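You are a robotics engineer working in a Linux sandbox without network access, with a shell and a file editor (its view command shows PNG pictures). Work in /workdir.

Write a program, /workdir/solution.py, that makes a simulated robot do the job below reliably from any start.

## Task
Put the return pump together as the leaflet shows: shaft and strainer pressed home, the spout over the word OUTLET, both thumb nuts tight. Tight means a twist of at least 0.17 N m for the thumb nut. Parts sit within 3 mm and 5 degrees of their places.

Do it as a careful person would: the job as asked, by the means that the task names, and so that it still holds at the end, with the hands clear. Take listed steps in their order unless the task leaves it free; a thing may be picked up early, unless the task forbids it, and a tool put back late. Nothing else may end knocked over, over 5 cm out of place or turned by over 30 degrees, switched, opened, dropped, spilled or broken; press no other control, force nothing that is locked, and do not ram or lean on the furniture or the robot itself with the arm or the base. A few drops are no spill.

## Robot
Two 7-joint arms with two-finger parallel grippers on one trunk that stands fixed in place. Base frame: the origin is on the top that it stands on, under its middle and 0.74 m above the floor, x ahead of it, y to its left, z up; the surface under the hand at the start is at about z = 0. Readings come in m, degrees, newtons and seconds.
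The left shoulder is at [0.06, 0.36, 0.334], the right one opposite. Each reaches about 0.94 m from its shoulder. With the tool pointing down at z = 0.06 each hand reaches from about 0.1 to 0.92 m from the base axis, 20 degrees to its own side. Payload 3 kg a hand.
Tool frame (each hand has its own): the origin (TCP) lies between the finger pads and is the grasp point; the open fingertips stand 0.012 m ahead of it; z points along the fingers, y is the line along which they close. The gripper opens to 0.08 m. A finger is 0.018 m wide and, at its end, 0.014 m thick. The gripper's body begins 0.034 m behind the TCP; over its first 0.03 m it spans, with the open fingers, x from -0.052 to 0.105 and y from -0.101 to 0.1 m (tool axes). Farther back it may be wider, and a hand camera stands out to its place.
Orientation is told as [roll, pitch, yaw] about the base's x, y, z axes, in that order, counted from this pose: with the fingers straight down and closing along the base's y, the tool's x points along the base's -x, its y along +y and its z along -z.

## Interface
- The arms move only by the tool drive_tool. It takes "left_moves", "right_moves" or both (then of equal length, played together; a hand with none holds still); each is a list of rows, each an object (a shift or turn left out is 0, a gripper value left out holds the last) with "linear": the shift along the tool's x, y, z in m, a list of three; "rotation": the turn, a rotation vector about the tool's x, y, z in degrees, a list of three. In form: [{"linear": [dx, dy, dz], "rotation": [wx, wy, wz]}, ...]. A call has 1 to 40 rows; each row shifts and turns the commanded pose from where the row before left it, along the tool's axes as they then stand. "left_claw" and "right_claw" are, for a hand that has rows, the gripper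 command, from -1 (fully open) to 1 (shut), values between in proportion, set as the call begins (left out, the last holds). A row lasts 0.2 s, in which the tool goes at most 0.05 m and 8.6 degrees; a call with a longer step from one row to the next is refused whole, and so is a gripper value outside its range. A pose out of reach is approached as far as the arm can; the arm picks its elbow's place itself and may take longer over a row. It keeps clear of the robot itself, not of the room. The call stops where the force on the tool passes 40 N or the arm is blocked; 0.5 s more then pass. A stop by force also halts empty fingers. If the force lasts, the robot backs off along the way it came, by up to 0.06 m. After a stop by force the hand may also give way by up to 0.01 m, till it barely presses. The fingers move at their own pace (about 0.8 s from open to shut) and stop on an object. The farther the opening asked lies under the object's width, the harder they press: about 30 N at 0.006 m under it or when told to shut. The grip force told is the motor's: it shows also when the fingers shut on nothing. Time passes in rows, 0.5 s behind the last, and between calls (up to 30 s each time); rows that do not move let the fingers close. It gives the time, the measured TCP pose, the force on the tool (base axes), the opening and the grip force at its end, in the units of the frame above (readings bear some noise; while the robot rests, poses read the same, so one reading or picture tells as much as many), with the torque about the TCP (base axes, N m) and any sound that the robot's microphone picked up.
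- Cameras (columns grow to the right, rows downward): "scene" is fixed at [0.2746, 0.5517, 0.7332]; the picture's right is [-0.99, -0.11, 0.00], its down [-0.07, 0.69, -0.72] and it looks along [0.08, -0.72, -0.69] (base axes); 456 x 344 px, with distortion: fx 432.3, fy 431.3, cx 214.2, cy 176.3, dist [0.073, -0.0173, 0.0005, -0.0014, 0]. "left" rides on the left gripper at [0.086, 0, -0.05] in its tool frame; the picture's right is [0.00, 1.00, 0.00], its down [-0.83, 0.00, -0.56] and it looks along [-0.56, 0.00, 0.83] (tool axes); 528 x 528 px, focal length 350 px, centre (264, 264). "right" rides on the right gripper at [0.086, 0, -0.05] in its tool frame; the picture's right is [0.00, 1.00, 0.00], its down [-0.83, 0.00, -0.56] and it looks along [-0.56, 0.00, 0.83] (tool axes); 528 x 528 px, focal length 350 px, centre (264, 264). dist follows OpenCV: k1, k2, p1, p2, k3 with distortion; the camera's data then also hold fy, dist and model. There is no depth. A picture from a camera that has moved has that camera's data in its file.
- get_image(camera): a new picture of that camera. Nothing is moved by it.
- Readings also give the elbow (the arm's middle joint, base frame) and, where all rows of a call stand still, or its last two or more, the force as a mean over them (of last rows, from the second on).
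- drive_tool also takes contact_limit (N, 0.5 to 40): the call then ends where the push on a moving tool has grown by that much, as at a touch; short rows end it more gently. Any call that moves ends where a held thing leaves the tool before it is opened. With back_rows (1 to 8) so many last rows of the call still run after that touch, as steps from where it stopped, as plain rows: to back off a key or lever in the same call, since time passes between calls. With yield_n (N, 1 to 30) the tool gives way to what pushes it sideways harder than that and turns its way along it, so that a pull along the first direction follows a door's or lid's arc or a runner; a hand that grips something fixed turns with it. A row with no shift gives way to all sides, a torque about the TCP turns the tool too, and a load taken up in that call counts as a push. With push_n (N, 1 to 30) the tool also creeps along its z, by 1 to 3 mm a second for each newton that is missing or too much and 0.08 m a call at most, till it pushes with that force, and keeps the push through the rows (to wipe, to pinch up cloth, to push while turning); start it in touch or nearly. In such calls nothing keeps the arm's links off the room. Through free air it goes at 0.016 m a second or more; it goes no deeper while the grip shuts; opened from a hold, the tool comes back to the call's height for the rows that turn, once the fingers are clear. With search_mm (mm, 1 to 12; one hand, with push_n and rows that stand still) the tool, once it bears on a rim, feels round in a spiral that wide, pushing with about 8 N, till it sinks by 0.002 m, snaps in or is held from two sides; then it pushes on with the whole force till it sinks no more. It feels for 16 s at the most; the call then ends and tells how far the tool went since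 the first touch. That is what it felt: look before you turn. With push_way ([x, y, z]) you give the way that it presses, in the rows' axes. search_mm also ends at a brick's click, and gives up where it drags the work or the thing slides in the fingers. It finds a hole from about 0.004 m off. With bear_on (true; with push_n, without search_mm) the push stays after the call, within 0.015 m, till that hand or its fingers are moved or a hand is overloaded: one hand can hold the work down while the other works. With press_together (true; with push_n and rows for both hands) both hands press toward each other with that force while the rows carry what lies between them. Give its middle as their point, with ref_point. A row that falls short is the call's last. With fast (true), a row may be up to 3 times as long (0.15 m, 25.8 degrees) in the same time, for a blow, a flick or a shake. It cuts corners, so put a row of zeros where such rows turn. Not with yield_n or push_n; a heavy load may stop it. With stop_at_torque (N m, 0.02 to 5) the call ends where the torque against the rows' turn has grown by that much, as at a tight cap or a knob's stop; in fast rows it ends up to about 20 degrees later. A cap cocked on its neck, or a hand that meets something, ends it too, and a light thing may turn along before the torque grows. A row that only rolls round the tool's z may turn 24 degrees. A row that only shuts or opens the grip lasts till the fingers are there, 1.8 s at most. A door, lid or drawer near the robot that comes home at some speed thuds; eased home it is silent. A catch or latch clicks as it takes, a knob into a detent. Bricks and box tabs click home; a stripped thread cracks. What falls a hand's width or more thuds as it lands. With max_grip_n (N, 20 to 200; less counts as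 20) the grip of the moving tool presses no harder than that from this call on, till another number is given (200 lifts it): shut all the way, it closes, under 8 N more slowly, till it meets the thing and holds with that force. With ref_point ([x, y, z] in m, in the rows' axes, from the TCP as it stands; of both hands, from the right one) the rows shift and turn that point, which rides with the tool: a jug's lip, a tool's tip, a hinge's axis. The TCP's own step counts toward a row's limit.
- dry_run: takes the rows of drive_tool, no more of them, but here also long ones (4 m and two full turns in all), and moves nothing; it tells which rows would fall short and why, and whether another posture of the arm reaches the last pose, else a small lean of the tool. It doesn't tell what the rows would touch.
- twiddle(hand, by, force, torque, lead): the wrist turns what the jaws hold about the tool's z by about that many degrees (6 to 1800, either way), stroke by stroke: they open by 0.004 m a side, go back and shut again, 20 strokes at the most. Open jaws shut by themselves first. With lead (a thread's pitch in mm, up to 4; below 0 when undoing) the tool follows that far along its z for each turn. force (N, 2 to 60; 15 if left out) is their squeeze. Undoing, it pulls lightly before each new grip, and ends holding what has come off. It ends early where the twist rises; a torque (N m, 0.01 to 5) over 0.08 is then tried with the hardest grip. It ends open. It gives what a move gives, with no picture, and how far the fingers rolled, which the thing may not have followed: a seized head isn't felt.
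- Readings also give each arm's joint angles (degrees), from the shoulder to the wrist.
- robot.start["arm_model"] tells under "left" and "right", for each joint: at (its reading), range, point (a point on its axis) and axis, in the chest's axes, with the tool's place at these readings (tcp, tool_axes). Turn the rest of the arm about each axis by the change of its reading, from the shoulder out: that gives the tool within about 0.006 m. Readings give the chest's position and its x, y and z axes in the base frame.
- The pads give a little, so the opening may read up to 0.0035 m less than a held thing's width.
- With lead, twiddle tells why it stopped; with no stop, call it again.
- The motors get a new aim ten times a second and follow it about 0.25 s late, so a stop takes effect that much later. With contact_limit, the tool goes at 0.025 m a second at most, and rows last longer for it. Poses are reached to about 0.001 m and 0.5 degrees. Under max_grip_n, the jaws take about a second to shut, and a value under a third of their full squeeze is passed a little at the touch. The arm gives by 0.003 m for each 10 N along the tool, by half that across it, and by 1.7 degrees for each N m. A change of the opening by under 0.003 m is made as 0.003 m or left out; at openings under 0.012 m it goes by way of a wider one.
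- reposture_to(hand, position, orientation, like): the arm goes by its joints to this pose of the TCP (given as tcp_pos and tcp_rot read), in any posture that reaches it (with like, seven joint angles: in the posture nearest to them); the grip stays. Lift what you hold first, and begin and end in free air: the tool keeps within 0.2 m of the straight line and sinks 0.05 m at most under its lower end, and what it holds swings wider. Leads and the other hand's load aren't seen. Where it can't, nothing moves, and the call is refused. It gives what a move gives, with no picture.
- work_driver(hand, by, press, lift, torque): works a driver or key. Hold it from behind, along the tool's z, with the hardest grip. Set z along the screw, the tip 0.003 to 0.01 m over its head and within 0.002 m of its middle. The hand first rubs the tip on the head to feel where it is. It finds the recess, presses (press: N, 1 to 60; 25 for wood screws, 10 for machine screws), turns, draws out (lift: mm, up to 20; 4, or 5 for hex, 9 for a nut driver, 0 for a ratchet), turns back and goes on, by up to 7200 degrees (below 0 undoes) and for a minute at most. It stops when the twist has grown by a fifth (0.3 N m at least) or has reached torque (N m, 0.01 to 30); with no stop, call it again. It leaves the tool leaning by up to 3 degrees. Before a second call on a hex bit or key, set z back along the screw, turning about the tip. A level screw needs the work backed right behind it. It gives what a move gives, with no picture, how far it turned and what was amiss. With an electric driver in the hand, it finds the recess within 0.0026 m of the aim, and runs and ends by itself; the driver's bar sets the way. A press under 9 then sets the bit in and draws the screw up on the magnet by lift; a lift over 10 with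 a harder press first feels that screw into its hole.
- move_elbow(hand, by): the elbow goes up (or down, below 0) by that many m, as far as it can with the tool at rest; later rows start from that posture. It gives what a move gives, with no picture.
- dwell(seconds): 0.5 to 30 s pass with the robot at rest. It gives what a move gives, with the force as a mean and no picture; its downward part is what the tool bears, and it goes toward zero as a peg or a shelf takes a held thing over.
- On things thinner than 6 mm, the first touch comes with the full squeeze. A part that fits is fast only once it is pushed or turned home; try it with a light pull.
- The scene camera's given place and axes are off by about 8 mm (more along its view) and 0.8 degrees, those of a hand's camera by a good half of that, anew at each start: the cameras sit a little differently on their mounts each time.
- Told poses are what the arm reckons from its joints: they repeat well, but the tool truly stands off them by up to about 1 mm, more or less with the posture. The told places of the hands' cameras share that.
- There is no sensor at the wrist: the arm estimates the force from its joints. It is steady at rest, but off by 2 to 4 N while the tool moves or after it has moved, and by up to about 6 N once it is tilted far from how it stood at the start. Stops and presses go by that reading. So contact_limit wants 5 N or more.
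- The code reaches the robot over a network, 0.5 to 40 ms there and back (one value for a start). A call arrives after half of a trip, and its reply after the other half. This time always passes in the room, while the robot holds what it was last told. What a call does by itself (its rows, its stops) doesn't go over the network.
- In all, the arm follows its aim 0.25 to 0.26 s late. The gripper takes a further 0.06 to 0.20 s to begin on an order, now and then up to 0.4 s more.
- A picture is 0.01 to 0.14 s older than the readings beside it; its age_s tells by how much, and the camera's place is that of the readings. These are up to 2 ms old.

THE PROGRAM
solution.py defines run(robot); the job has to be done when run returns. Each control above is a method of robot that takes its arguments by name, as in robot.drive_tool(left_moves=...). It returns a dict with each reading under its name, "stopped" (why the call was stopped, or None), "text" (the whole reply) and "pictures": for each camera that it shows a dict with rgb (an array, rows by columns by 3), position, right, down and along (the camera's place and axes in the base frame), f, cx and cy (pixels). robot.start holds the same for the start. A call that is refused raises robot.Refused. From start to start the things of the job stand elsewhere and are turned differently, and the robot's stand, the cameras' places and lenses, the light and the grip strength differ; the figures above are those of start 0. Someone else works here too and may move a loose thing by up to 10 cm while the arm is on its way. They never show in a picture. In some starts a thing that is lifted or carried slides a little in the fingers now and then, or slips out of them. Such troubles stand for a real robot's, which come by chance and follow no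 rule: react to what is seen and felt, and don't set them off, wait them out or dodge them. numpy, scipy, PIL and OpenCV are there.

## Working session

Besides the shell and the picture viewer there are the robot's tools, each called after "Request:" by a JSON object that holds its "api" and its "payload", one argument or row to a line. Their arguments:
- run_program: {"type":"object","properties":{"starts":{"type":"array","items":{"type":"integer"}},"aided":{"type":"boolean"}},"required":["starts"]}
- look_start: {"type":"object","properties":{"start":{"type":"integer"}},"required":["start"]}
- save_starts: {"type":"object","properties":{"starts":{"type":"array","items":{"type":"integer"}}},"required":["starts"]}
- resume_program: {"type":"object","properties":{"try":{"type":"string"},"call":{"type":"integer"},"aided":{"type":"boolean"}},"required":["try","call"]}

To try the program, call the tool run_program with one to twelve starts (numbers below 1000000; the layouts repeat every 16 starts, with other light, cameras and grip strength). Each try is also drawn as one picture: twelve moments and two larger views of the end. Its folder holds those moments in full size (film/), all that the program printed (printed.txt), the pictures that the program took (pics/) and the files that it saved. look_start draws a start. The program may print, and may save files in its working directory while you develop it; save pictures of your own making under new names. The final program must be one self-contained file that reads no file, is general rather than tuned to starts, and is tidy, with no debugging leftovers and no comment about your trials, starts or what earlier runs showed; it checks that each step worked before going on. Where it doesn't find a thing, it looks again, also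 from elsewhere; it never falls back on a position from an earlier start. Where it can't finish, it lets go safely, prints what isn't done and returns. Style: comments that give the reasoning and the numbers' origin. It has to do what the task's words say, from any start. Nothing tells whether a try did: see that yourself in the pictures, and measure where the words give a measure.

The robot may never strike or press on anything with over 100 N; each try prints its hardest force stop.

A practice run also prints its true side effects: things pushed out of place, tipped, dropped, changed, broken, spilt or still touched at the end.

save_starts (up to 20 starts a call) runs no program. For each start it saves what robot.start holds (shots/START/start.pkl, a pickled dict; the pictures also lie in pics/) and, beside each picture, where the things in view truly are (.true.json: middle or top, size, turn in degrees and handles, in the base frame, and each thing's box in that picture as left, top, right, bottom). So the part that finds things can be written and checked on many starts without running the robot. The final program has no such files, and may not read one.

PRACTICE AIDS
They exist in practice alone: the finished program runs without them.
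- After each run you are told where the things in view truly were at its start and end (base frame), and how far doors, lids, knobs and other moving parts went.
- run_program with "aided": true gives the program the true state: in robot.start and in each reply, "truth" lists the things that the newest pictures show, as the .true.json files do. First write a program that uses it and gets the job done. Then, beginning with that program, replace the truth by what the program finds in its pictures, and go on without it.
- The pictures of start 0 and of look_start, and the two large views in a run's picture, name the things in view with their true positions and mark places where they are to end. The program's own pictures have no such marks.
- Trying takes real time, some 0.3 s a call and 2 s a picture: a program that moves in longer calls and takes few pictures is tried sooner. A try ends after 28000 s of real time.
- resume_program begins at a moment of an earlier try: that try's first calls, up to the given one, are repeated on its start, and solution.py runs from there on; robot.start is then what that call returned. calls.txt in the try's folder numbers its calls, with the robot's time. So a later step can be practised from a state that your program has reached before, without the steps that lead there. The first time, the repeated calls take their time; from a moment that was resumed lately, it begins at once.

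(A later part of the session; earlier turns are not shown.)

View /workdir/pics/m.png

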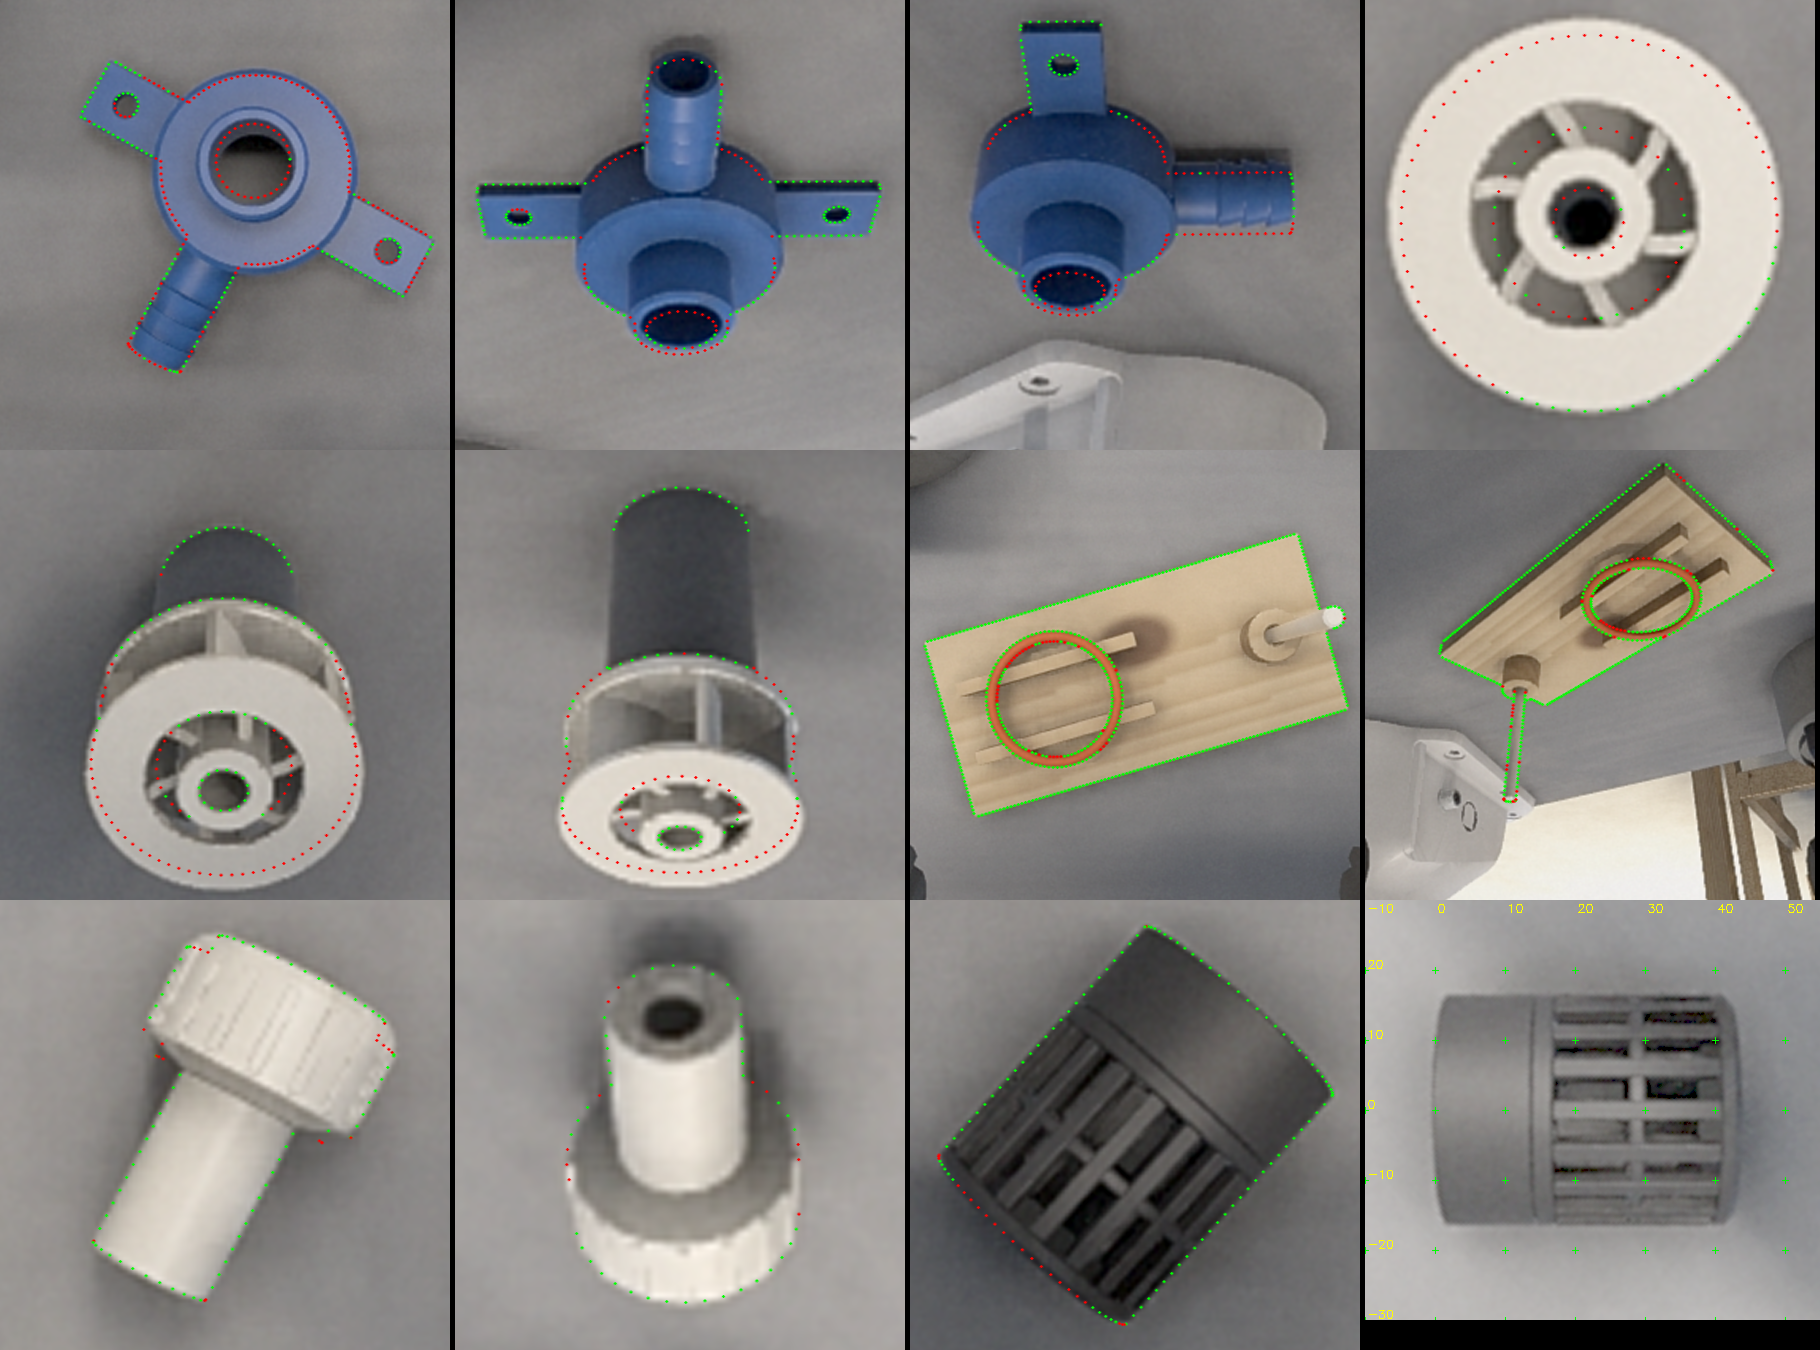

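```bash
cd /workdir; ls; wc -l src/*.py dev/*.py
```

```text
dev
dev_sum.py
pics
runs
shots
solution.py
src
start0
  104 src/a_geom.py
  132 src/b_arm.py
  211 src/c_move.py
  143 src/d_shapes.py
  168 src/e_view.py
   46 dev/ba.py
  758 dev/k.py
   40 dev/lib0.py
   14 dev/mont.py
   27 dev/t1.py
    4 dev/truth.py
   51 dev/util.py
   20 dev/vz.py
 1718 total
```

```bash
cd /workdir; cat src/a_geom.py src/b_arm.py
```

```text
import copy
import itertools

import cv2
import numpy as np
from scipy.optimize import least_squares
from scipy.spatial.transform import Rotation

HANDS = ("left", "right")
EX, EY, EZ = np.eye(3)
MM = 0.001


class Trouble(Exception):
    """A step did not work; the text says what was seen or felt."""


# ------------------------------------------------------------------ geometry
# Poses are 4 x 4 matrices in the base frame, lengths in m, angles in degrees.

POINTING_DOWN = np.diag([-1.0, 1.0, -1.0])  # the tool's axes at [0, 0, 0]


def unit(v):
    return v / np.maximum(np.linalg.norm(v, axis=-1, keepdims=True), 1e-12)


def length(v):
    return np.linalg.norm(v, axis=-1)


def turn(axis, degrees):
    """Rotation matrices about one axis, for one angle or an array of them."""
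    angle = np.radians(np.asarray(degrees, float))[..., None, None]
    cross = np.cross(np.eye(3), axis)
    return np.eye(3) + np.sin(angle) * cross + (1 - np.cos(angle)) * (cross @ cross)


def pose(position=(0, 0, 0), axes=np.eye(3)):
    matrix = np.eye(4)
    matrix[:3, :3], matrix[:3, 3] = axes, position
    return matrix


def shifted(matrix, by):
    return pose(matrix[:3, 3] + by, matrix[:3, :3])


def apply(matrix, points):
    return np.asarray(points) @ matrix[:3, :3].T + matrix[:3, 3]


def inverse(matrix):
    return pose(-matrix[:3, :3].T @ matrix[:3, 3], matrix[:3, :3].T)


def rotvec(axes):
    return Rotation.from_matrix(axes).as_rotvec(degrees=True)


def from_rotvec(vector):
    return Rotation.from_rotvec(vector, degrees=True).as_matrix()


def angle_between(a, b):
    return np.degrees(np.arctan2(length(np.cross(a, b)), np.dot(a, b)))


def heading(v):
    return np.degrees(np.arctan2(v[1], v[0]))


def wrapped(degrees):
    return (degrees + 180) % 360 - 180


def between(a, b, share):
    """The pose that lies this share of the way from a to b."""
    axes = a[:3, :3] @ from_rotvec(share * rotvec(a[:3, :3].T @ b[:3, :3]))
    return pose(a[:3, 3] + share * (b[:3, 3] - a[:3, 3]), axes)


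class Convex:
    """An obstacle bounded by planes. Near its edges the distance comes out too small, which is safe."""

    def __init__(self, frame, normals, offsets):
        self.normals = np.asarray(normals, float) @ frame[:3, :3].T
        self.offsets = np.asarray(offsets, float) + self.normals @ frame[:3, 3]

    @classmethod
    def around(cls, frame, points, more_normals=()):
        """The hull of some points, bounded in 26 directions."""
        normals = [n for n in itertools.product((-1, 0, 1), repeat=3) if any(n)]
        normals = unit(np.array(normals + list(more_normals), float))
        return cls(frame, normals, (np.asarray(points) @ normals.T).max(0))

    @classmethod
    def box(cls, frame, low, high):
        return cls.around(frame, list(itertools.product(*zip(low, high))))

    def distance(self, points):
        return (points @ self.normals.T - self.offsets).max(-1)


# ------------------------------------------------------------------ the arms
# Link lengths, read from the joint points in robot.start["arm_model"].
UPPER_ARM, FOREARM, ELBOW_OFFSET, WRIST_OFFSET, WRIST_TO_TCP = 0.316, 0.384, 0.0825, 0.088, 0.207

# Balls that cover an arm: (link, centre in that link's frame, radius), sized from pictures of it.
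# Link 0 is the foot, with its origin at the shoulder; link 7 is the tool.
BALLS = [(0, (0, 0, -0.30), 0.085), (0, (-0.07, 0, -0.31), 0.095), (0, (0, 0, -0.23), 0.07),
         (0, (0, 0, -0.16), 0.065), (0, (0, 0, -0.09), 0.07),
         (1, (0, -0.062, 0), 0.068), (1, (0, 0.062, 0), 0.068),
         (2, (0, 0, 0.09), 0.068), (2, (0, 0, 0.16), 0.062), (2, (0, 0, 0.23), 0.062),
         (3, (0, -0.05, 0), 0.062), (3, (0, 0.05, 0), 0.062),
         (5, (0, 0, -0.30), 0.062), (5, (0, 0, -0.23), 0.06), (5, (0, 0.02, -0.16), 0.055),
         (5, (0, 0.065, -0.11), 0.04), (5, (0, 0.075, -0.06), 0.042), (5, (0, 0.07, 0), 0.055),
         (6, (0, 0, 0), 0.055), (6, (-0.088, 0, -0.03), 0.055), (6, (-0.088, 0, 0.02), 0.052),
         (7, (0, 0, -0.135), 0.05), (7, (-0.04, 0.045, -0.12), 0.033), (7, (-0.04, -0.045, -0.12), 0.033),
         (7, (0, -0.07, -0.068), 0.04), (7, (0, -0.025, -0.068), 0.042),
         (7, (0, 0.025, -0.068), 0.042), (7, (0, 0.07, -0.068), 0.04),
         (7, (-0.036, 0, -0.058), 0.03), (7, (0.052, 0, -0.075), 0.018), (7, (0.092, 0, -0.056), 0.026),
         (7, (0, -0.035, -0.012), 0.026), (7, (0, 0.035, -0.012), 0.026)]
BALL_LINK = np.array([ball[0] for ball in BALLS])
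BALL_CENTRE = np.array([ball[1] for ball in BALLS], float)
BALL_RADIUS = np.array([ball[2] for ball in BALLS])
BALL_IS_HAND = (BALL_LINK == 7) & (BALL_CENTRE[:, 2] > -0.1)


def box_skin(low, high, spacing):
    """Points on the faces of a box."""
    ticks = [np.linspace(a, b, int(np.ceil((b - a) / spacing)) + 1) for a, b in zip(low, high)]
    points = np.array(list(itertools.product(*ticks)))
    return points[(np.isclose(points, low) | np.isclose(points, high)).any(1)]


# The gripper's body, the lump on its back and its camera, in the tool's frame.
HAND_SKIN = np.vstack([box_skin((-0.022, -0.102, -0.1), (0.022, 0.102, -0.034), 0.018),
                       box_skin((-0.052, -0.02, -0.1), (0.03, 0.02, -0.036), 0.018),
                       box_skin((0.072, -0.016, -0.075), (0.108, 0.016, -0.036), 0.018)])


def finger_skin(opening):
    """Points on both fingers: 18 mm wide, 14 mm thick at the tips and 26 mm at the roots."""
    finger = np.vstack([box_skin((-0.009, 0, -0.012), (0.009, 0.014, 0.012), 0.012),
                        box_skin((-0.011, 0.002, -0.034), (0.011, 0.026, -0.022), 0.012)])
    finger = finger + EY * opening / 2
    return np.vstack([finger, finger * (1, -1, 1)])


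class Arm:
    """Forward and inverse kinematics of one arm, in the joint angles that the robot tells."""

    def __init__(self, hand, start):
        model = start["arm_model"][hand]
        self.shoulder = np.array(model["point"][0]) + start["chest position"]
        self.low, self.high = np.array(model["range"]).T
        mirror = np.sign(model["axis"][0][2])  # the left arm counts its roll joints the other way
        self.sign = np.array([mirror, 1, mirror, 1, mirror, 1, mirror])

    def frames(self, joints):
        """Axes and origins of links 0 to 7, for rows of joint angles."""
        q = np.atleast_2d(joints) * self.sign
        axes = [np.broadcast_to(np.eye(3), (len(q), 3, 3))]
        for k in range(7):
            axes.append(axes[-1] @ turn(EY if k % 2 else EZ, q[:, k]))
        shoulder = np.broadcast_to(self.shoulder, (len(q), 3))
        elbow = shoulder + axes[3] @ (ELBOW_OFFSET, 0, UPPER_ARM)
        wrist = elbow + axes[4] @ (-ELBOW_OFFSET, 0, FOREARM)
        tcp = wrist + axes[6] @ (-WRIST_OFFSET, 0, WRIST_TO_TCP)
        return np.stack(axes, 1), np.stack([shoulder] * 3 + [elbow] * 2 + [wrist] * 2 + [tcp], 1)

    def tool(self, joints):
        axes, origins = self.frames(joints)
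        return pose(origins[0, 7], axes[0, 7])

    def balls(self, joints):
        axes, origins = self.frames(joints)
        return origins[:, BALL_LINK] + np.einsum("nbij,bj->nbi", axes[:, BALL_LINK], BALL_CENTRE)

    def slack(self, joints):
        """How far each posture is from its nearest joint stop."""
        return np.minimum(joints - self.low, self.high - joints).min(-1)

    def postures(self, tool, step=4.0):
        """Postures that reach a pose: with the last joint fixed, the others follow in closed form."""
        q7 = np.arange(self.low[6], self.high[6], step) * self.sign[6]
        axes6 = tool[:3, :3] @ turn(EZ, -q7)
        to_shoulder = self.shoulder - (tool[:3, 3] - axes6 @ (-WRIST_OFFSET, 0, WRIST_TO_TCP))
        upper, fore = np.hypot(UPPER_ARM, ELBOW_OFFSET), np.hypot(FOREARM, ELBOW_OFFSET)
        straight = np.arctan2(ELBOW_OFFSET, UPPER_ARM) + np.arctan2(ELBOW_OFFSET, FOREARM)
        found = []
        with np.errstate(invalid="ignore"):
            # The distance from wrist to shoulder sets the elbow's bend.
            cosine = (length(to_shoulder) ** 2 - upper ** 2 - fore ** 2) / (2 * upper * fore)
            q4 = np.degrees(straight + np.arccos(cosine))
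            v4 = -turn(EY, -q4) @ (ELBOW_OFFSET, 0, UPPER_ARM) - (-ELBOW_OFFSET, 0, FOREARM)
            v6 = np.einsum("nji,nj->ni", axes6, to_shoulder)
            # That same line, seen from links 4 and 6, sets the two joints between them.
            spread = np.arccos(v4[:, 2] / np.hypot(v6[:, 0], v6[:, 2]))
            for wrist_side in (1, -1):
                q6 = np.degrees(np.arctan2(-v6[:, 0], v6[:, 2]) + wrist_side * spread)
                v5 = np.einsum("nij,nj->ni", turn(EY, q6), v6)
                q5 = np.degrees(np.arctan2(0, v4[:, 0]) - np.arctan2(v5[:, 1], v5[:, 0]))
                axes3 = axes6 @ turn(EY, -q6) @ turn(EZ, -q5) @ turn(EY, -q4)
                for side in (1, -1):
                    q1 = np.degrees(np.arctan2(side * axes3[:, 1, 2], side * axes3[:, 0, 2]))
                    q2 = side * np.degrees(np.arccos(np.clip(axes3[:, 2, 2], -1, 1)))
                    q3 = np.degrees(np.arctan2(side * axes3[:, 2, 1], -side * axes3[:, 2, 0]))
                    found.append(np.c_[q1, q2, q3, q4, q5, q6, q7])
        joints = np.vstack(found) * self.sign
        joints = joints[np.isfinite(joints).all(1)]
        joints = self.low + (joints - self.low) % 360
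        return joints[self.slack(joints) > 0]

    def jacobian(self, joints):
        axes, origins = self.frames(joints)
        about = np.stack([axes[:, k + 1, :, 1 if k % 2 else 2] for k in range(7)], 1) * self.sign[:, None]
        through = origins[:, [0, 0, 0, 4, 5, 5, 7]]
        return np.concatenate([np.cross(about, origins[:, 7:] - through), about], 2).transpose(0, 2, 1)

    def nearby(self, joints, tool):
        """The postures next to the given ones that reach a pose; NaN where there is none."""
        joints = np.atleast_2d(joints).astype(float)
        for _ in range(6):
            axes, origins = self.frames(joints)
            twist = np.radians(rotvec(tool[:3, :3] @ axes[:, 7].transpose(0, 2, 1)))
            miss = np.c_[tool[:3, 3] - origins[:, 7], twist]
            jacobian = self.jacobian(joints)
            square = jacobian @ jacobian.transpose(0, 2, 1) + 1e-5 * np.eye(6)
            step = jacobian.transpose(0, 2, 1) @ np.linalg.solve(square, miss[..., None])
            joints = joints + np.clip(np.degrees(step[..., 0]), -20, 20)
        joints[length(miss) > 0.002] = np.nan
        return joints
```

```bash
cd /workdir; cat src/c_move.py
```

```text
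# ------------------------------------------------------------------ moving without knocking things
OPEN = 0.08  # the gripper's full opening
# The trunk as the hand cameras show it: a foot, a bracket and a pole that leans back by 7 degrees.
TRUNK = [Convex.box(pose(), (-0.065, -0.052, 0), (0.045, 0.052, 0.08)),
         Convex.box(pose(), (-0.135, -0.035, 0.07), (0.075, 0.035, 0.115)),
         Convex.box(pose((-0.012, 0, 0.1), turn(EY, -7)), (-0.022, -0.022, 0), (0.022, 0.022, 1.0))]
# A wall stands behind the bench, beyond the leaflet.
WALL = Convex(pose(), [-EX], [-0.78])
# Folded out to its own side, an arm leaves the whole work area to the other one.
PARKED = np.array([-95.0, -15, 0, 125, 0, 70, 0])
# Loose parts stand up to 92 mm tall and may have been moved, so free travel stays above them.
TRAVEL_FLOOR = 0.095
TRAVEL_MARGIN = 0.025
# Pairs of balls of one arm that can meet.
_near, _far = np.meshgrid(np.arange(len(BALLS)), np.arange(len(BALLS)), indexing="ij")
_can_meet = (((BALL_LINK[_near] <= 2) & (BALL_LINK[_far] >= 5) & (BALL_CENTRE[_far, 2] > -0.2))
             | (np.isin(BALL_LINK[_near], (3, 5)) & (BALL_CENTRE[_near, 2] < -0.1) & BALL_IS_HAND[_far]))
SELF_PAIRS = _near[_can_meet], _far[_can_meet]


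def other(hand):
    return HANDS[1 - HANDS.index(hand)]


def shortfall(value, wanted):
    """0 from the wanted value on, rising to 1 where nothing is left."""
    return np.clip(1 - value / wanted, 0, None) ** 2


class Mover:
    """Both arms, the obstacles known so far, and the robot's latest readings."""

    def __init__(self, robot):
        self.robot = robot
        self.now = dict(robot.start)
        self.arms = {hand: Arm(hand, robot.start) for hand in HANDS}
        self.obstacles = {}  # name: Convex pieces
        self.load = {hand: np.zeros((0, 3)) for hand in HANDS}  # points of a held part, tool frame
        self.random = np.random.default_rng(0)

    def call(self, control, **arguments):
        try:
            reply = getattr(self.robot, control)(**arguments)
        except self.robot.Refused as refusal:
            raise Trouble(f"{control} was refused: {refusal}") from refusal
        self.now.update(reply)
        return reply

    def tool(self, hand):
        axes = Rotation.from_euler("xyz", self.now[hand + "_tcp_rot"], degrees=True).as_matrix()
        return pose(self.now[hand + "_tcp_pos"], axes @ POINTING_DOWN)

    def joints(self, hand):
        return np.array(self.now[hand + "_joint angles"], float)

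    def gap(self, hand):
        return self.now[hand + "_finger_gap"]

    def force(self, hand):
        return np.array(self.now[hand + "_force"], float)

    # -- clearances

    def pieces(self, skip=()):
        known = [piece for name, pieces in self.obstacles.items() if name not in skip for piece in pieces]
        return known + TRUNK + [WALL]

    def hand_room(self, tool, opening, skip=()):
        """Clearance of the gripper's body, and of its fingers, which may come close to the table."""
        rooms = []
        for skin, lift in ((HAND_SKIN, 0.0), (finger_skin(opening), 0.01)):
            points = apply(tool, skin)
            rooms.append(min([points[:, 2].min() + lift] + [p.distance(points).min() for p in self.pieces(skip)]))
        return min(rooms)

    def arm_room(self, hand, joints, travelling=False, neighbour=None):
        """Clearance of each posture; at work the gripper itself is left to hand_room."""
        arm = self.arms[hand]
        balls = arm.balls(joints)
        near, far = SELF_PAIRS
        room = (length(balls[:, near] - balls[:, far]) - BALL_RADIUS[near] - BALL_RADIUS[far]).min(1)
        moving = BALL_LINK > 0
        centres, radii, is_hand = balls[:, moving], BALL_RADIUS[moving], BALL_IS_HAND[moving]
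        if len(self.load[hand]):
            axes, origins = arm.frames(joints)
            held = origins[:, 7:] + self.load[hand] @ axes[:, 7].transpose(0, 2, 1)
            fixed = BALL_LINK <= 2
            room = np.minimum(room, (length(held[:, :, None] - balls[:, None, fixed])
                                     - BALL_RADIUS[fixed]).min((1, 2)))
            centres = np.concatenate([centres, held], 1)
            radii, is_hand = np.r_[radii, np.zeros(held.shape[1])], np.r_[is_hand, np.ones(held.shape[1], bool)]
        others = self.arms[other(hand)].balls(self.joints(other(hand)) if neighbour is None else neighbour)[0]
        room = np.minimum(room, (length(centres[:, :, None] - others) - radii[:, None] - BALL_RADIUS).min((1, 2)))
        if not travelling:
            centres, radii = centres[:, ~is_hand], radii[~is_hand]
        floor = TRAVEL_FLOOR - TRAVEL_MARGIN if travelling else 0.0
        room = np.minimum(room, (centres[..., 2] - floor - radii).min(1))
        for piece in self.pieces():
            room = np.minimum(room, (piece.distance(centres) - radii).min(1))
        return room

    def best_posture(self, hand, tools, start=None):
        """Cost and posture at the first of some poses that the arm is to pass in straight lines."""
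        arm = self.arms[hand]
        joints = arm.postures(tools[-1], step=6.0)
        joints = joints[arm.slack(joints) > 3]
        cost = np.zeros(len(joints))
        for k, tool in enumerate(tools[::-1]):
            if k and len(joints):
                joints = arm.nearby(joints, tool)
                reached = np.nan_to_num(arm.slack(joints), nan=-1) > 3
                joints, cost = joints[reached], cost[reached]
            if not len(joints):
                return np.inf, None
            room = self.arm_room(hand, joints, k == len(tools) - 1, PARKED)
            # Near a singular posture the arm follows straight lines badly and misjudges forces.
            agility = np.linalg.svd(arm.jacobian(joints) * np.array([1, 1, 1, 0.3, 0.3, 0.3])[:, None])[1][:, -1]
            here = 6 * shortfall(room, 0.04) + 4 * shortfall(arm.slack(joints), 22) + 6 * shortfall(agility, 0.07)
            joints, cost = joints[room > 0.004], np.maximum(cost, here)[room > 0.004]
        if not len(joints):
            return np.inf, None
        # Prefer the elbow up, as the robot itself does, and a short way there.
        start = self.joints(hand) if start is None else start
        cost = cost + (joints[:, 2] / 90) ** 2 + (joints[:, 1] / 120) ** 2 + np.abs(joints - start).max(1) / 300
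        return cost.min(), joints[cost.argmin()]

    # -- travel in joint space

    def path(self, hand, goal):
        """Joint waypoints with clear straight ways between them (two growing trees, then shortcuts)."""
        arm, start = self.arms[hand], self.joints(hand)
        ends = np.array([start, goal])
        end_room = self.arm_room(hand, ends, True)

        def clear(a, b):
            way = np.linspace(a, b, int(np.abs(b - a).max() / 2) + 2)
            # The margin builds up gradually from an end that is itself close to something.
            from_ends = np.abs(way[:, None] - ends).max(2)
            wanted = np.minimum(TRAVEL_MARGIN, (end_room - 0.003 + from_ends * 0.0006).min(1))
            return (self.arm_room(hand, way, True) >= wanted).all()

        if clear(start, goal):
            return [goal]
        trees = [[[start]], [[goal]]]  # each branch lists the waypoints from its root
        for attempt in range(1500):
            grown, facing = trees[attempt % 2], trees[1 - attempt % 2]
            aim = self.random.normal(ends[attempt % 2] * 0.5 + ends.mean(0) * 0.5, 25 + attempt / 10)
            aim = np.clip(aim, arm.low + 8, arm.high - 8)
            branch = min(grown, key=lambda b: length(b[-1] - aim))
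            point = branch[-1] + (aim - branch[-1]) * min(1, self.random.uniform(15, 70) / length(aim - branch[-1]))
            if not clear(branch[-1], point):
                continue
            grown.append(branch + [point])
            partner = min(facing, key=lambda b: length(b[-1] - point))
            if clear(point, partner[-1]):
                way = grown[-1] + partner[::-1]
                way = way[::-1] if attempt % 2 else way
                short, k = [], 0
                while k < len(way) - 1:
                    k = next(j for j in range(len(way) - 1, k, -1) if j == k + 1 or clear(way[k], way[j]))
                    short.append(way[k])
                return short
        raise Trouble(f"no clear way for the {hand} arm")

    def travel(self, hand, goal):
        """Go to a posture, in legs so short that the robot takes each by the direct way that was checked."""
        arm = self.arms[hand]
        for corner in self.path(hand, goal):
            start = self.joints(hand)
            if np.abs(corner - start).max() < 1:
                continue
            for joints in np.linspace(start, corner, int(np.abs(corner - start).max() / 55) + 2)[1:]:
                tool = arm.tool(joints)
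                angles = Rotation.from_matrix(tool[:3, :3] @ POINTING_DOWN).as_euler("xyz", degrees=True)
                reply = self.call("reposture_to", hand=hand, position=tool[:3, 3].tolist(),
                                  orientation=angles.tolist(), like=joints.tolist())
                if reply["stopped"] or np.abs(self.joints(hand) - joints).max() > 20:
                    raise Trouble(f"the {hand} arm did not arrive: {reply['stopped']}")

    def park(self, hand):
        if np.abs(self.joints(hand) - PARKED).max() > 10:
            self.travel(hand, PARKED)

    # -- straight moves

    def rows(self, hand, targets, step, turn_step=8.0):
        rows, here = [], self.tool(hand)
        for target in targets:
            way, twist = target[:3, 3] - here[:3, 3], rotvec(here[:3, :3].T @ target[:3, :3])
            count = int(max(length(way) / step, length(twist) / turn_step)) + 1
            rows += [{"linear": (between(here, target, k / count)[:3, :3].T @ way / count).tolist(),
                      "rotation": (twist / count).tolist()} for k in range(count)]
            here = target
        return rows

    def drive(self, hand, rows, opening=None, **options):
        if opening is not None:
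            options[hand + "_claw"] = float(np.clip(1 - 2 * opening / OPEN, -1, 1))
        return self.call("drive_tool", **{hand + "_moves": rows}, **options)

    def line(self, hand, *targets, step=0.025, **options):
        return self.drive(hand, self.rows(hand, targets, step), **options)

    def in_reach(self, hand, *targets):
        reply = self.call("dry_run", **{hand + "_moves": self.rows(hand, targets, 0.02)})
        return "fall short" not in reply["text"]

    def fingers(self, hand, opening, **options):
        return self.drive(hand, [{"linear": [0, 0, 0]}], opening, **options)
```

```bash
cd /workdir; cat src/d_shapes.py src/e_view.py
```

```text
# ------------------------------------------------------------------ shapes, for finding things by their outlines
# A tone weighs log red, green and blue so that a material stands out from what is around it.
# Only differences across an edge are used, so the light and a camera's colour cast drop out.
WHITE, BLACK, BLUE, ORANGE, WOOD = range(5)
TONES = np.array([[1.2, 1.2, 1.2], [-0.7, -0.7, -0.7], [-1.6, 0, 1.6], [2.2, -2.2, 0], [3.5, 0, -3.5]])
NO_TONE = -1


def circle(radius, z, spacing):
    """Points and tangents of a circle about the z axis."""
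    count = max(16, int(2 * np.pi * radius / spacing))
    axes = turn(EZ, np.arange(count) * 360 / count)
    return axes[:, :, 0] * radius + EZ * z, axes[:, :, 1]


def segment(a, b, spacing):
    """Points and tangents of a straight edge, short of its corners."""
    count = max(2, int(length(b - a) / spacing))
    return np.linspace(a, b, count + 2)[1:-1], np.tile(unit(b - a), (count, 1))


def slab(eye, rays, low, high):
    """Where rays enter and leave the space between two parallel planes."""
    rays = np.where(np.abs(rays) < 1e-12, 1e-12, rays)
    a, b = (low - eye) / rays, (high - eye) / rays
    return np.minimum(a, b), np.maximum(a, b)


class Cylinder:
    """A cylinder about the z axis of its frame; sizes in mm."""

    def __init__(self, tone, diameter, bottom, top, at=(0, 0, 0), axes=np.eye(3)):
        self.tone, self.frame = tone, pose(np.array(at) * MM, axes)
        self.radius, self.bottom, self.top = diameter * MM / 2, bottom * MM, top * MM
        self.corners = np.vstack([circle(self.radius, z, 1)[0] for z in (self.bottom, self.top)])

    def edges(self, eye, spacing):
        lines = [circle(self.radius, z, spacing) for z in (self.bottom, self.top)]
        if length(eye[:2]) > self.radius:
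            for side in (1, -1):
                grazed = heading(eye) + side * np.degrees(np.arccos(self.radius / length(eye[:2])))
                foot = turn(EZ, grazed) @ EX * self.radius
                lines.append(segment(foot + EZ * self.bottom, foot + EZ * self.top, spacing))
        return lines

    def hit(self, eye, rays):
        a, b = (rays[:, :2] ** 2).sum(1) + 1e-18, rays[:, :2] @ eye[:2]
        square = b * b - a * (eye[:2] @ eye[:2] - self.radius ** 2)
        root = np.sqrt(np.maximum(square, 0))
        enter, leave = slab(eye[2], rays[:, 2], self.bottom, self.top)
        enter, leave = np.maximum(enter, (-b - root) / a), np.minimum(leave, (-b + root) / a)
        return np.where((square > 0) & (enter < leave), enter, np.inf)


class Block:
    """A box; sizes in mm."""

    def __init__(self, tone, size, bottom, top, at=(0, 0, 0), axes=np.eye(3)):
        self.tone, self.frame = tone, pose(np.array(at) * MM, axes)
        self.low = np.array([-size[0] / 2, -size[1] / 2, bottom]) * MM
        self.high = np.array([size[0] / 2, size[1] / 2, top]) * MM
        self.corners = np.array(list(itertools.product(*zip(self.low, self.high))))

    def edges(self, eye, spacing):
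        return [segment(a, b, spacing) for a, b in itertools.combinations(self.corners, 2) if (a != b).sum() == 1]

    def hit(self, eye, rays):
        enter, leave = slab(eye, rays, self.low, self.high)
        return np.where(enter.max(1) < leave.min(1), enter.max(1), np.inf)


class Torus:
    """A ring of round section about the z axis; sizes in mm."""

    def __init__(self, tone, diameter, thickness, z=0):
        self.tone, self.frame = tone, pose((0, 0, z * MM))
        self.radius, self.tube = diameter * MM / 2, thickness * MM / 2
        self.corners = np.vstack([circle(self.radius + self.tube, z, 1)[0] for z in (-self.tube, self.tube)])

    def edges(self, eye, spacing):
        core, tangents = circle(self.radius, 0, spacing)
        sideways = unit(np.cross(tangents, core - eye)) * self.tube
        return [(core + sideways, tangents), (core - sideways, tangents)]

    def hit(self, eye, rays):
        core = circle(self.radius, 0, self.tube / 2)[0] - eye
        along = rays @ core.T
        return np.where((core ** 2).sum(1) - along ** 2 < self.tube ** 2, along, np.inf).min(1)


class Shape:
    """Solids, and marks: the rims of holes and steps, which show within one material."""

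    def __init__(self, *solids, marks=()):
        self.solids, self.marks = list(solids), list(marks)
        self.corners = np.vstack([apply(solid.frame, solid.corners) for solid in solids])
        self.middle = (self.corners.min(0) + self.corners.max(0)) / 2

    def first_hit(self, eye, points):
        """Distance and tone of what the eye sees towards each point."""
        rays = unit(points - eye)
        hits = np.array([solid.hit(apply(inverse(solid.frame), eye), rays @ solid.frame[:3, :3])
                         for solid in self.solids])
        tones = np.array([solid.tone for solid in self.solids])[hits.argmin(0)]
        return hits.min(0), np.where(np.isfinite(hits.min(0)), tones, NO_TONE)

    def outline(self, eye, spacing):
        """Visible edge points, the direction out of the material at each, and that material's tone."""
        points, tangents, tones = [], [], []
        for solid in self.solids:
            for line, along in solid.edges(apply(inverse(solid.frame), eye), spacing):
                points.append(apply(solid.frame, line))
                tangents.append(along @ solid.frame[:3, :3].T)
                tones.append(np.full(len(line), solid.tone))
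        for diameter, centre in self.marks:
            line, along = circle(diameter * MM / 2, 0, spacing)
            points.append(line + np.array(centre) * MM)
            tangents.append(along)
            tones.append(np.full(len(line), NO_TONE))
        points, tones = np.vstack(points), np.concatenate(tones)
        outward = unit(np.cross(np.vstack(tangents), points - eye))
        # Look just past each edge on both sides: it shows where its own material ends there.
        distance = length(points - eye)
        far_a, tone_a = self.first_hit(eye, points + 0.15 * MM * outward)
        far_b, tone_b = self.first_hit(eye, points - 0.15 * MM * outward)
        in_front = np.minimum(far_a, far_b) > distance - 2.5 * MM
        shows = (tones == NO_TONE) | ((tone_a != tone_b) & ((tone_a == tones) | (tone_b == tones)))
        outward = np.where((tone_a == tones)[:, None], -outward, outward)
        keep = in_front & shows
        return points[keep], outward[keep], tones[keep]


def joined(*placed):
    """One shape out of (shape, pose) pairs; marks need the poses to be upright."""
    solids, marks = [], []
    for shape, where in placed:
        for solid in shape.solids:
            solids.append(copy.copy(solid))
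            solids[-1].frame = where @ solid.frame
        marks += [(diameter, apply(where, np.array(centre) * MM) / MM) for diameter, centre in shape.marks]
    return Shape(*solids, marks=marks)


# ------------------------------------------------------------------ pictures
# Where a hand's camera is meant to sit; its axes are the picture's right, down and the line of sight.
CAMERA_ON_TOOL = pose((0.086, 0, -0.05), turn(EY, -34.3) @ turn(EZ, 90))


def viewpoint(target, distance, azimuth, elevation):
    """The tool pose whose camera looks at a target, towards that azimuth and that far below level."""
    along, right = turn(EZ, azimuth) @ turn(EY, elevation) @ EX, turn(EZ, azimuth) @ EY
    eye = pose(np.asarray(target) - distance * along, np.c_[right, np.cross(along, right), along])
    return eye @ inverse(CAMERA_ON_TOOL)


class Mount:
    """How far a hand's camera truly sits off its told place; all its pictures share this."""

    def __init__(self):
        self.error = np.eye(4)
        self.known = False


class View:
    """A hand camera's picture, with what is known to be in the way."""

    def __init__(self, picture, mount, tool, opening, balls):
        left, _, right = np.linalg.svd(np.c_[picture["right"], picture["down"], picture["along"]])
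        self.told, self.mount, self.tool = pose(picture["position"], left @ right), mount, tool
        self.focal, self.centre = picture["f"], np.array([picture["cx"], picture["cy"]]) - 0.5
        self.rgb = cv2.GaussianBlur(np.asarray(picture["rgb"], np.float32), (0, 0), 0.6)
        self.log = np.log(self.rgb + 6)  # the offset keeps the grain of dark areas from counting
        self.size = self.rgb.shape[0]
        self.fingers = [apply(tool, points) for points in np.split(finger_skin(opening), 2)]
        self.balls = balls

    @property
    def eye(self):
        return self.told @ self.mount.error

    def project(self, points):
        local = apply(inverse(self.eye), points)
        return local[..., :2] / np.maximum(local[..., 2:], 0.01) * self.focal + self.centre

    def pixel_size(self, point):
        return max(apply(inverse(self.eye), point)[2], 0.01) / self.focal

    def onto_level(self, pixels, z):
        """Where the rays through some pixels meet a level plane."""
        flat = (np.asarray(pixels, float) - self.centre) / self.focal
        rays = np.concatenate([flat, np.ones_like(flat[..., :1])], -1) @ self.eye[:3, :3].T
        return self.eye[:3, 3] + rays * (z - self.eye[2, 3]) / np.minimum(rays[..., 2:], -0.05)

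    def sample(self, image, pixels):
        """Values of an image between its pixels."""
        flat = np.asarray(pixels, np.float32).reshape(-1, 1, 2)
        values = [cv2.remap(image, flat[k:k + 30000], None, cv2.INTER_LINEAR, borderMode=cv2.BORDER_REPLICATE)
                  for k in range(0, len(flat), 30000)]
        return np.concatenate(values or [[]]).reshape(pixels.shape[:-1] + image.shape[2:])

    def free(self, blockers=(), within=np.inf):
        """1 where no finger hides the picture, nor an arm or other blocker nearer than a distance."""
        mask = np.zeros((self.size, self.size), np.float32)
        mask[2:-2, 2:-2] = 1
        for points in self.fingers + [p for p in self.balls + list(blockers)
                                      if length(p - self.eye[:3, 3]).min() < within]:
            ahead = points[apply(inverse(self.eye), points)[:, 2] > 0.02]
            if len(ahead) > 2:
                cv2.fillConvexPoly(mask, cv2.convexHull(self.project(ahead).round().astype(np.int32)), 0)
        return cv2.erode(mask, np.ones((3, 3)), iterations=2 if self.mount.known else 4)

    def outline(self, shape, where, spacing):
        """A shape's edges here: points in space, pixels, outward normals in the picture, and tones."""
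        spacing = spacing * self.pixel_size(apply(where, shape.middle))
        points, outward, tones = shape.outline(apply(inverse(where), self.eye[:3, 3]), spacing)
        points, outward = apply(where, points), outward @ where[:3, :3].T
        pixels = self.project(points)
        along = self.project(points + MM * np.cross(outward, unit(points - self.eye[:3, 3]))) - pixels
        normals = unit(along[:, ::-1] * (1, -1))
        normals *= np.sign((normals * (self.project(points + MM * outward) - pixels)).sum(1))[:, None]
        return points, pixels, normals, tones

    def contrast(self, pixels, normals, tones, inside=1.3, outside=2.0):
        """From -1 to 1: how plainly each material ends at these pixels."""
        step = self.sample(self.log, pixels - inside * normals) - self.sample(self.log, pixels + outside * normals)
        return np.clip((step * TONES[tones]).sum(-1), -1, 1)

    def edges_near(self, pixels, normals, tones, reach):
        """The offset along each normal to the likeliest edge, and how much to trust it."""
        offsets = np.arange(-reach - 2, reach + 2.1, 0.5)
        line = pixels[:, None] + offsets[:, None] * normals[:, None]
        along = normals[:, None, ::-1] * (1, -1)
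        colour = sum(self.sample(self.rgb, line + k * along) for k in (-1.2, 0, 1.2)) / 3
        slope = length(colour[:, 2:] - colour[:, :-2])
        before, peak, after = slope[:, 2:-4], slope[:, 3:-3], slope[:, 4:-2]
        step = np.log((colour[:, :-8] + 6) / (colour[:, 8:] + 6))
        agrees = np.clip((step * TONES[tones][:, None]).sum(-1), 0, 1)
        # White parts have shaded sides that may be darker than the background; marks go either way.
        agrees = np.maximum(agrees, np.where(tones == WHITE, 0.25, 0)[:, None])
        agrees[tones == NO_TONE] = 0.7
        trust = ((peak >= before) & (peak > after)) * agrees * peak ** 2 / (peak ** 2 + 9 ** 2)
        offsets = offsets[4:-4]
        rows, best = np.arange(len(pixels)), (trust * np.exp(-0.7 * (offsets / reach) ** 2)).argmax(1)
        before, peak, after = before[rows, best], peak[rows, best], after[rows, best]
        fraction = np.clip((after - before) / np.maximum(2 * (2 * peak - before - after), 1e-6), -0.5, 0.5)
        return offsets[best] + 0.5 * fraction, trust[rows, best]


def fit(shape, where, views, spread, blockers=(), reaches=(6, 4, 3, 2, 2), axes=np.eye(3), mount=None):
    """Move a shape until its outline lies on the edges in some pictures.

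    spread: how far it may be off, as three shifts (m) and three turns (degrees) along the given axes.
    mount: a camera mount whose error is found along with it.
    Returns the pose and the share of its visible outline that has an edge under it.
    """
    # The mounts are told to be off by about 5 mm and half a degree.
    spread = np.r_[spread, np.array([0.005] * 3 + [0.5] * 3) * (mount is not None)]
    spread = np.maximum(spread, 1e-7) * np.tile([1, 1, 1] + [np.pi / 180] * 3, 2)
    middle = apply(where, shape.middle)
    masks = [view.free(blockers, length(middle - view.eye[:3, 3])) for view in views]
    moved, support = np.zeros(12), 0.0
    for reach in reaches:
        slopes, offsets, trusts = [], [], []
        middle = apply(where, shape.middle)
        for view, mask in zip(views, masks):
            points, pixels, normals, tones = view.outline(shape, where, 3.0)
            seen = view.sample(mask, pixels) > 0.99
            if seen.sum() < 12:
                continue
            points, pixels, normals, tones = points[seen], pixels[seen], normals[seen], tones[seen]
            offset, trust = view.edges_near(pixels, normals, tones, reach)
            # How far each edge moves in the picture as the shape, or the camera, shifts and turns.
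            local = apply(inverse(view.eye), points)
            pull = np.c_[normals, -(normals * local[:, :2]).sum(1) / local[:, 2]] * view.focal / local[:, 2:]
            world = pull @ view.eye[:3, :3].T
            camera = -np.c_[pull, np.cross(local, pull)] * (view.mount is mount)
            slopes.append(np.c_[world @ axes, np.cross(points - middle, world) @ axes, camera])
            offsets.append(offset)
            trusts.append(trust)
        if not slopes:
            return where, 0.0
        slopes, offsets, trusts = np.vstack(slopes) * spread, np.concatenate(offsets), np.concatenate(trusts)
        step = np.zeros(12)
        for tolerance in np.geomspace(reach, max(0.6, reach / 4), 6):
            # Neighbouring edge points share their errors, so each counts as good to 2 px only.
            weights = trusts / (1 + ((offsets - slopes @ step) / tolerance) ** 2) ** 2 / 2 ** 2
            step = np.linalg.solve((slopes.T * weights) @ slopes + np.eye(12), slopes.T @ (weights * offsets) - moved)
        support = np.mean((trusts > 0.12) & (np.abs(offsets - slopes @ step) < 1.2))
        moved += step
        step = step * spread
        about = pose(middle + axes @ step[:3], from_rotvec(np.degrees(axes @ step[3:6])))
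        where = about @ pose(-middle) @ where
        if mount is not None:
            mount.error = mount.error @ pose(step[6:9], from_rotvec(np.degrees(step[9:])))
    return where, support


def match(shape, where, views, masks, shifts):
    """How well a shape's outline is borne out at each of some shifts, and how much of it is in view."""
    total, count = np.zeros(len(shifts)), np.zeros(len(shifts))
    for view, mask in zip(views, masks):
        points, _, normals, tones = view.outline(shape, where, 4.0)
        toned = tones != NO_TONE
        if toned.any():
            pixels = view.project(points[toned] + shifts[:, None])
            seen = view.sample(mask, pixels)
            total += (seen * view.contrast(pixels, normals[toned], tones[toned])).mean(1)
            count += seen.mean(1)
    return total / np.maximum(count, 0.8), count
```

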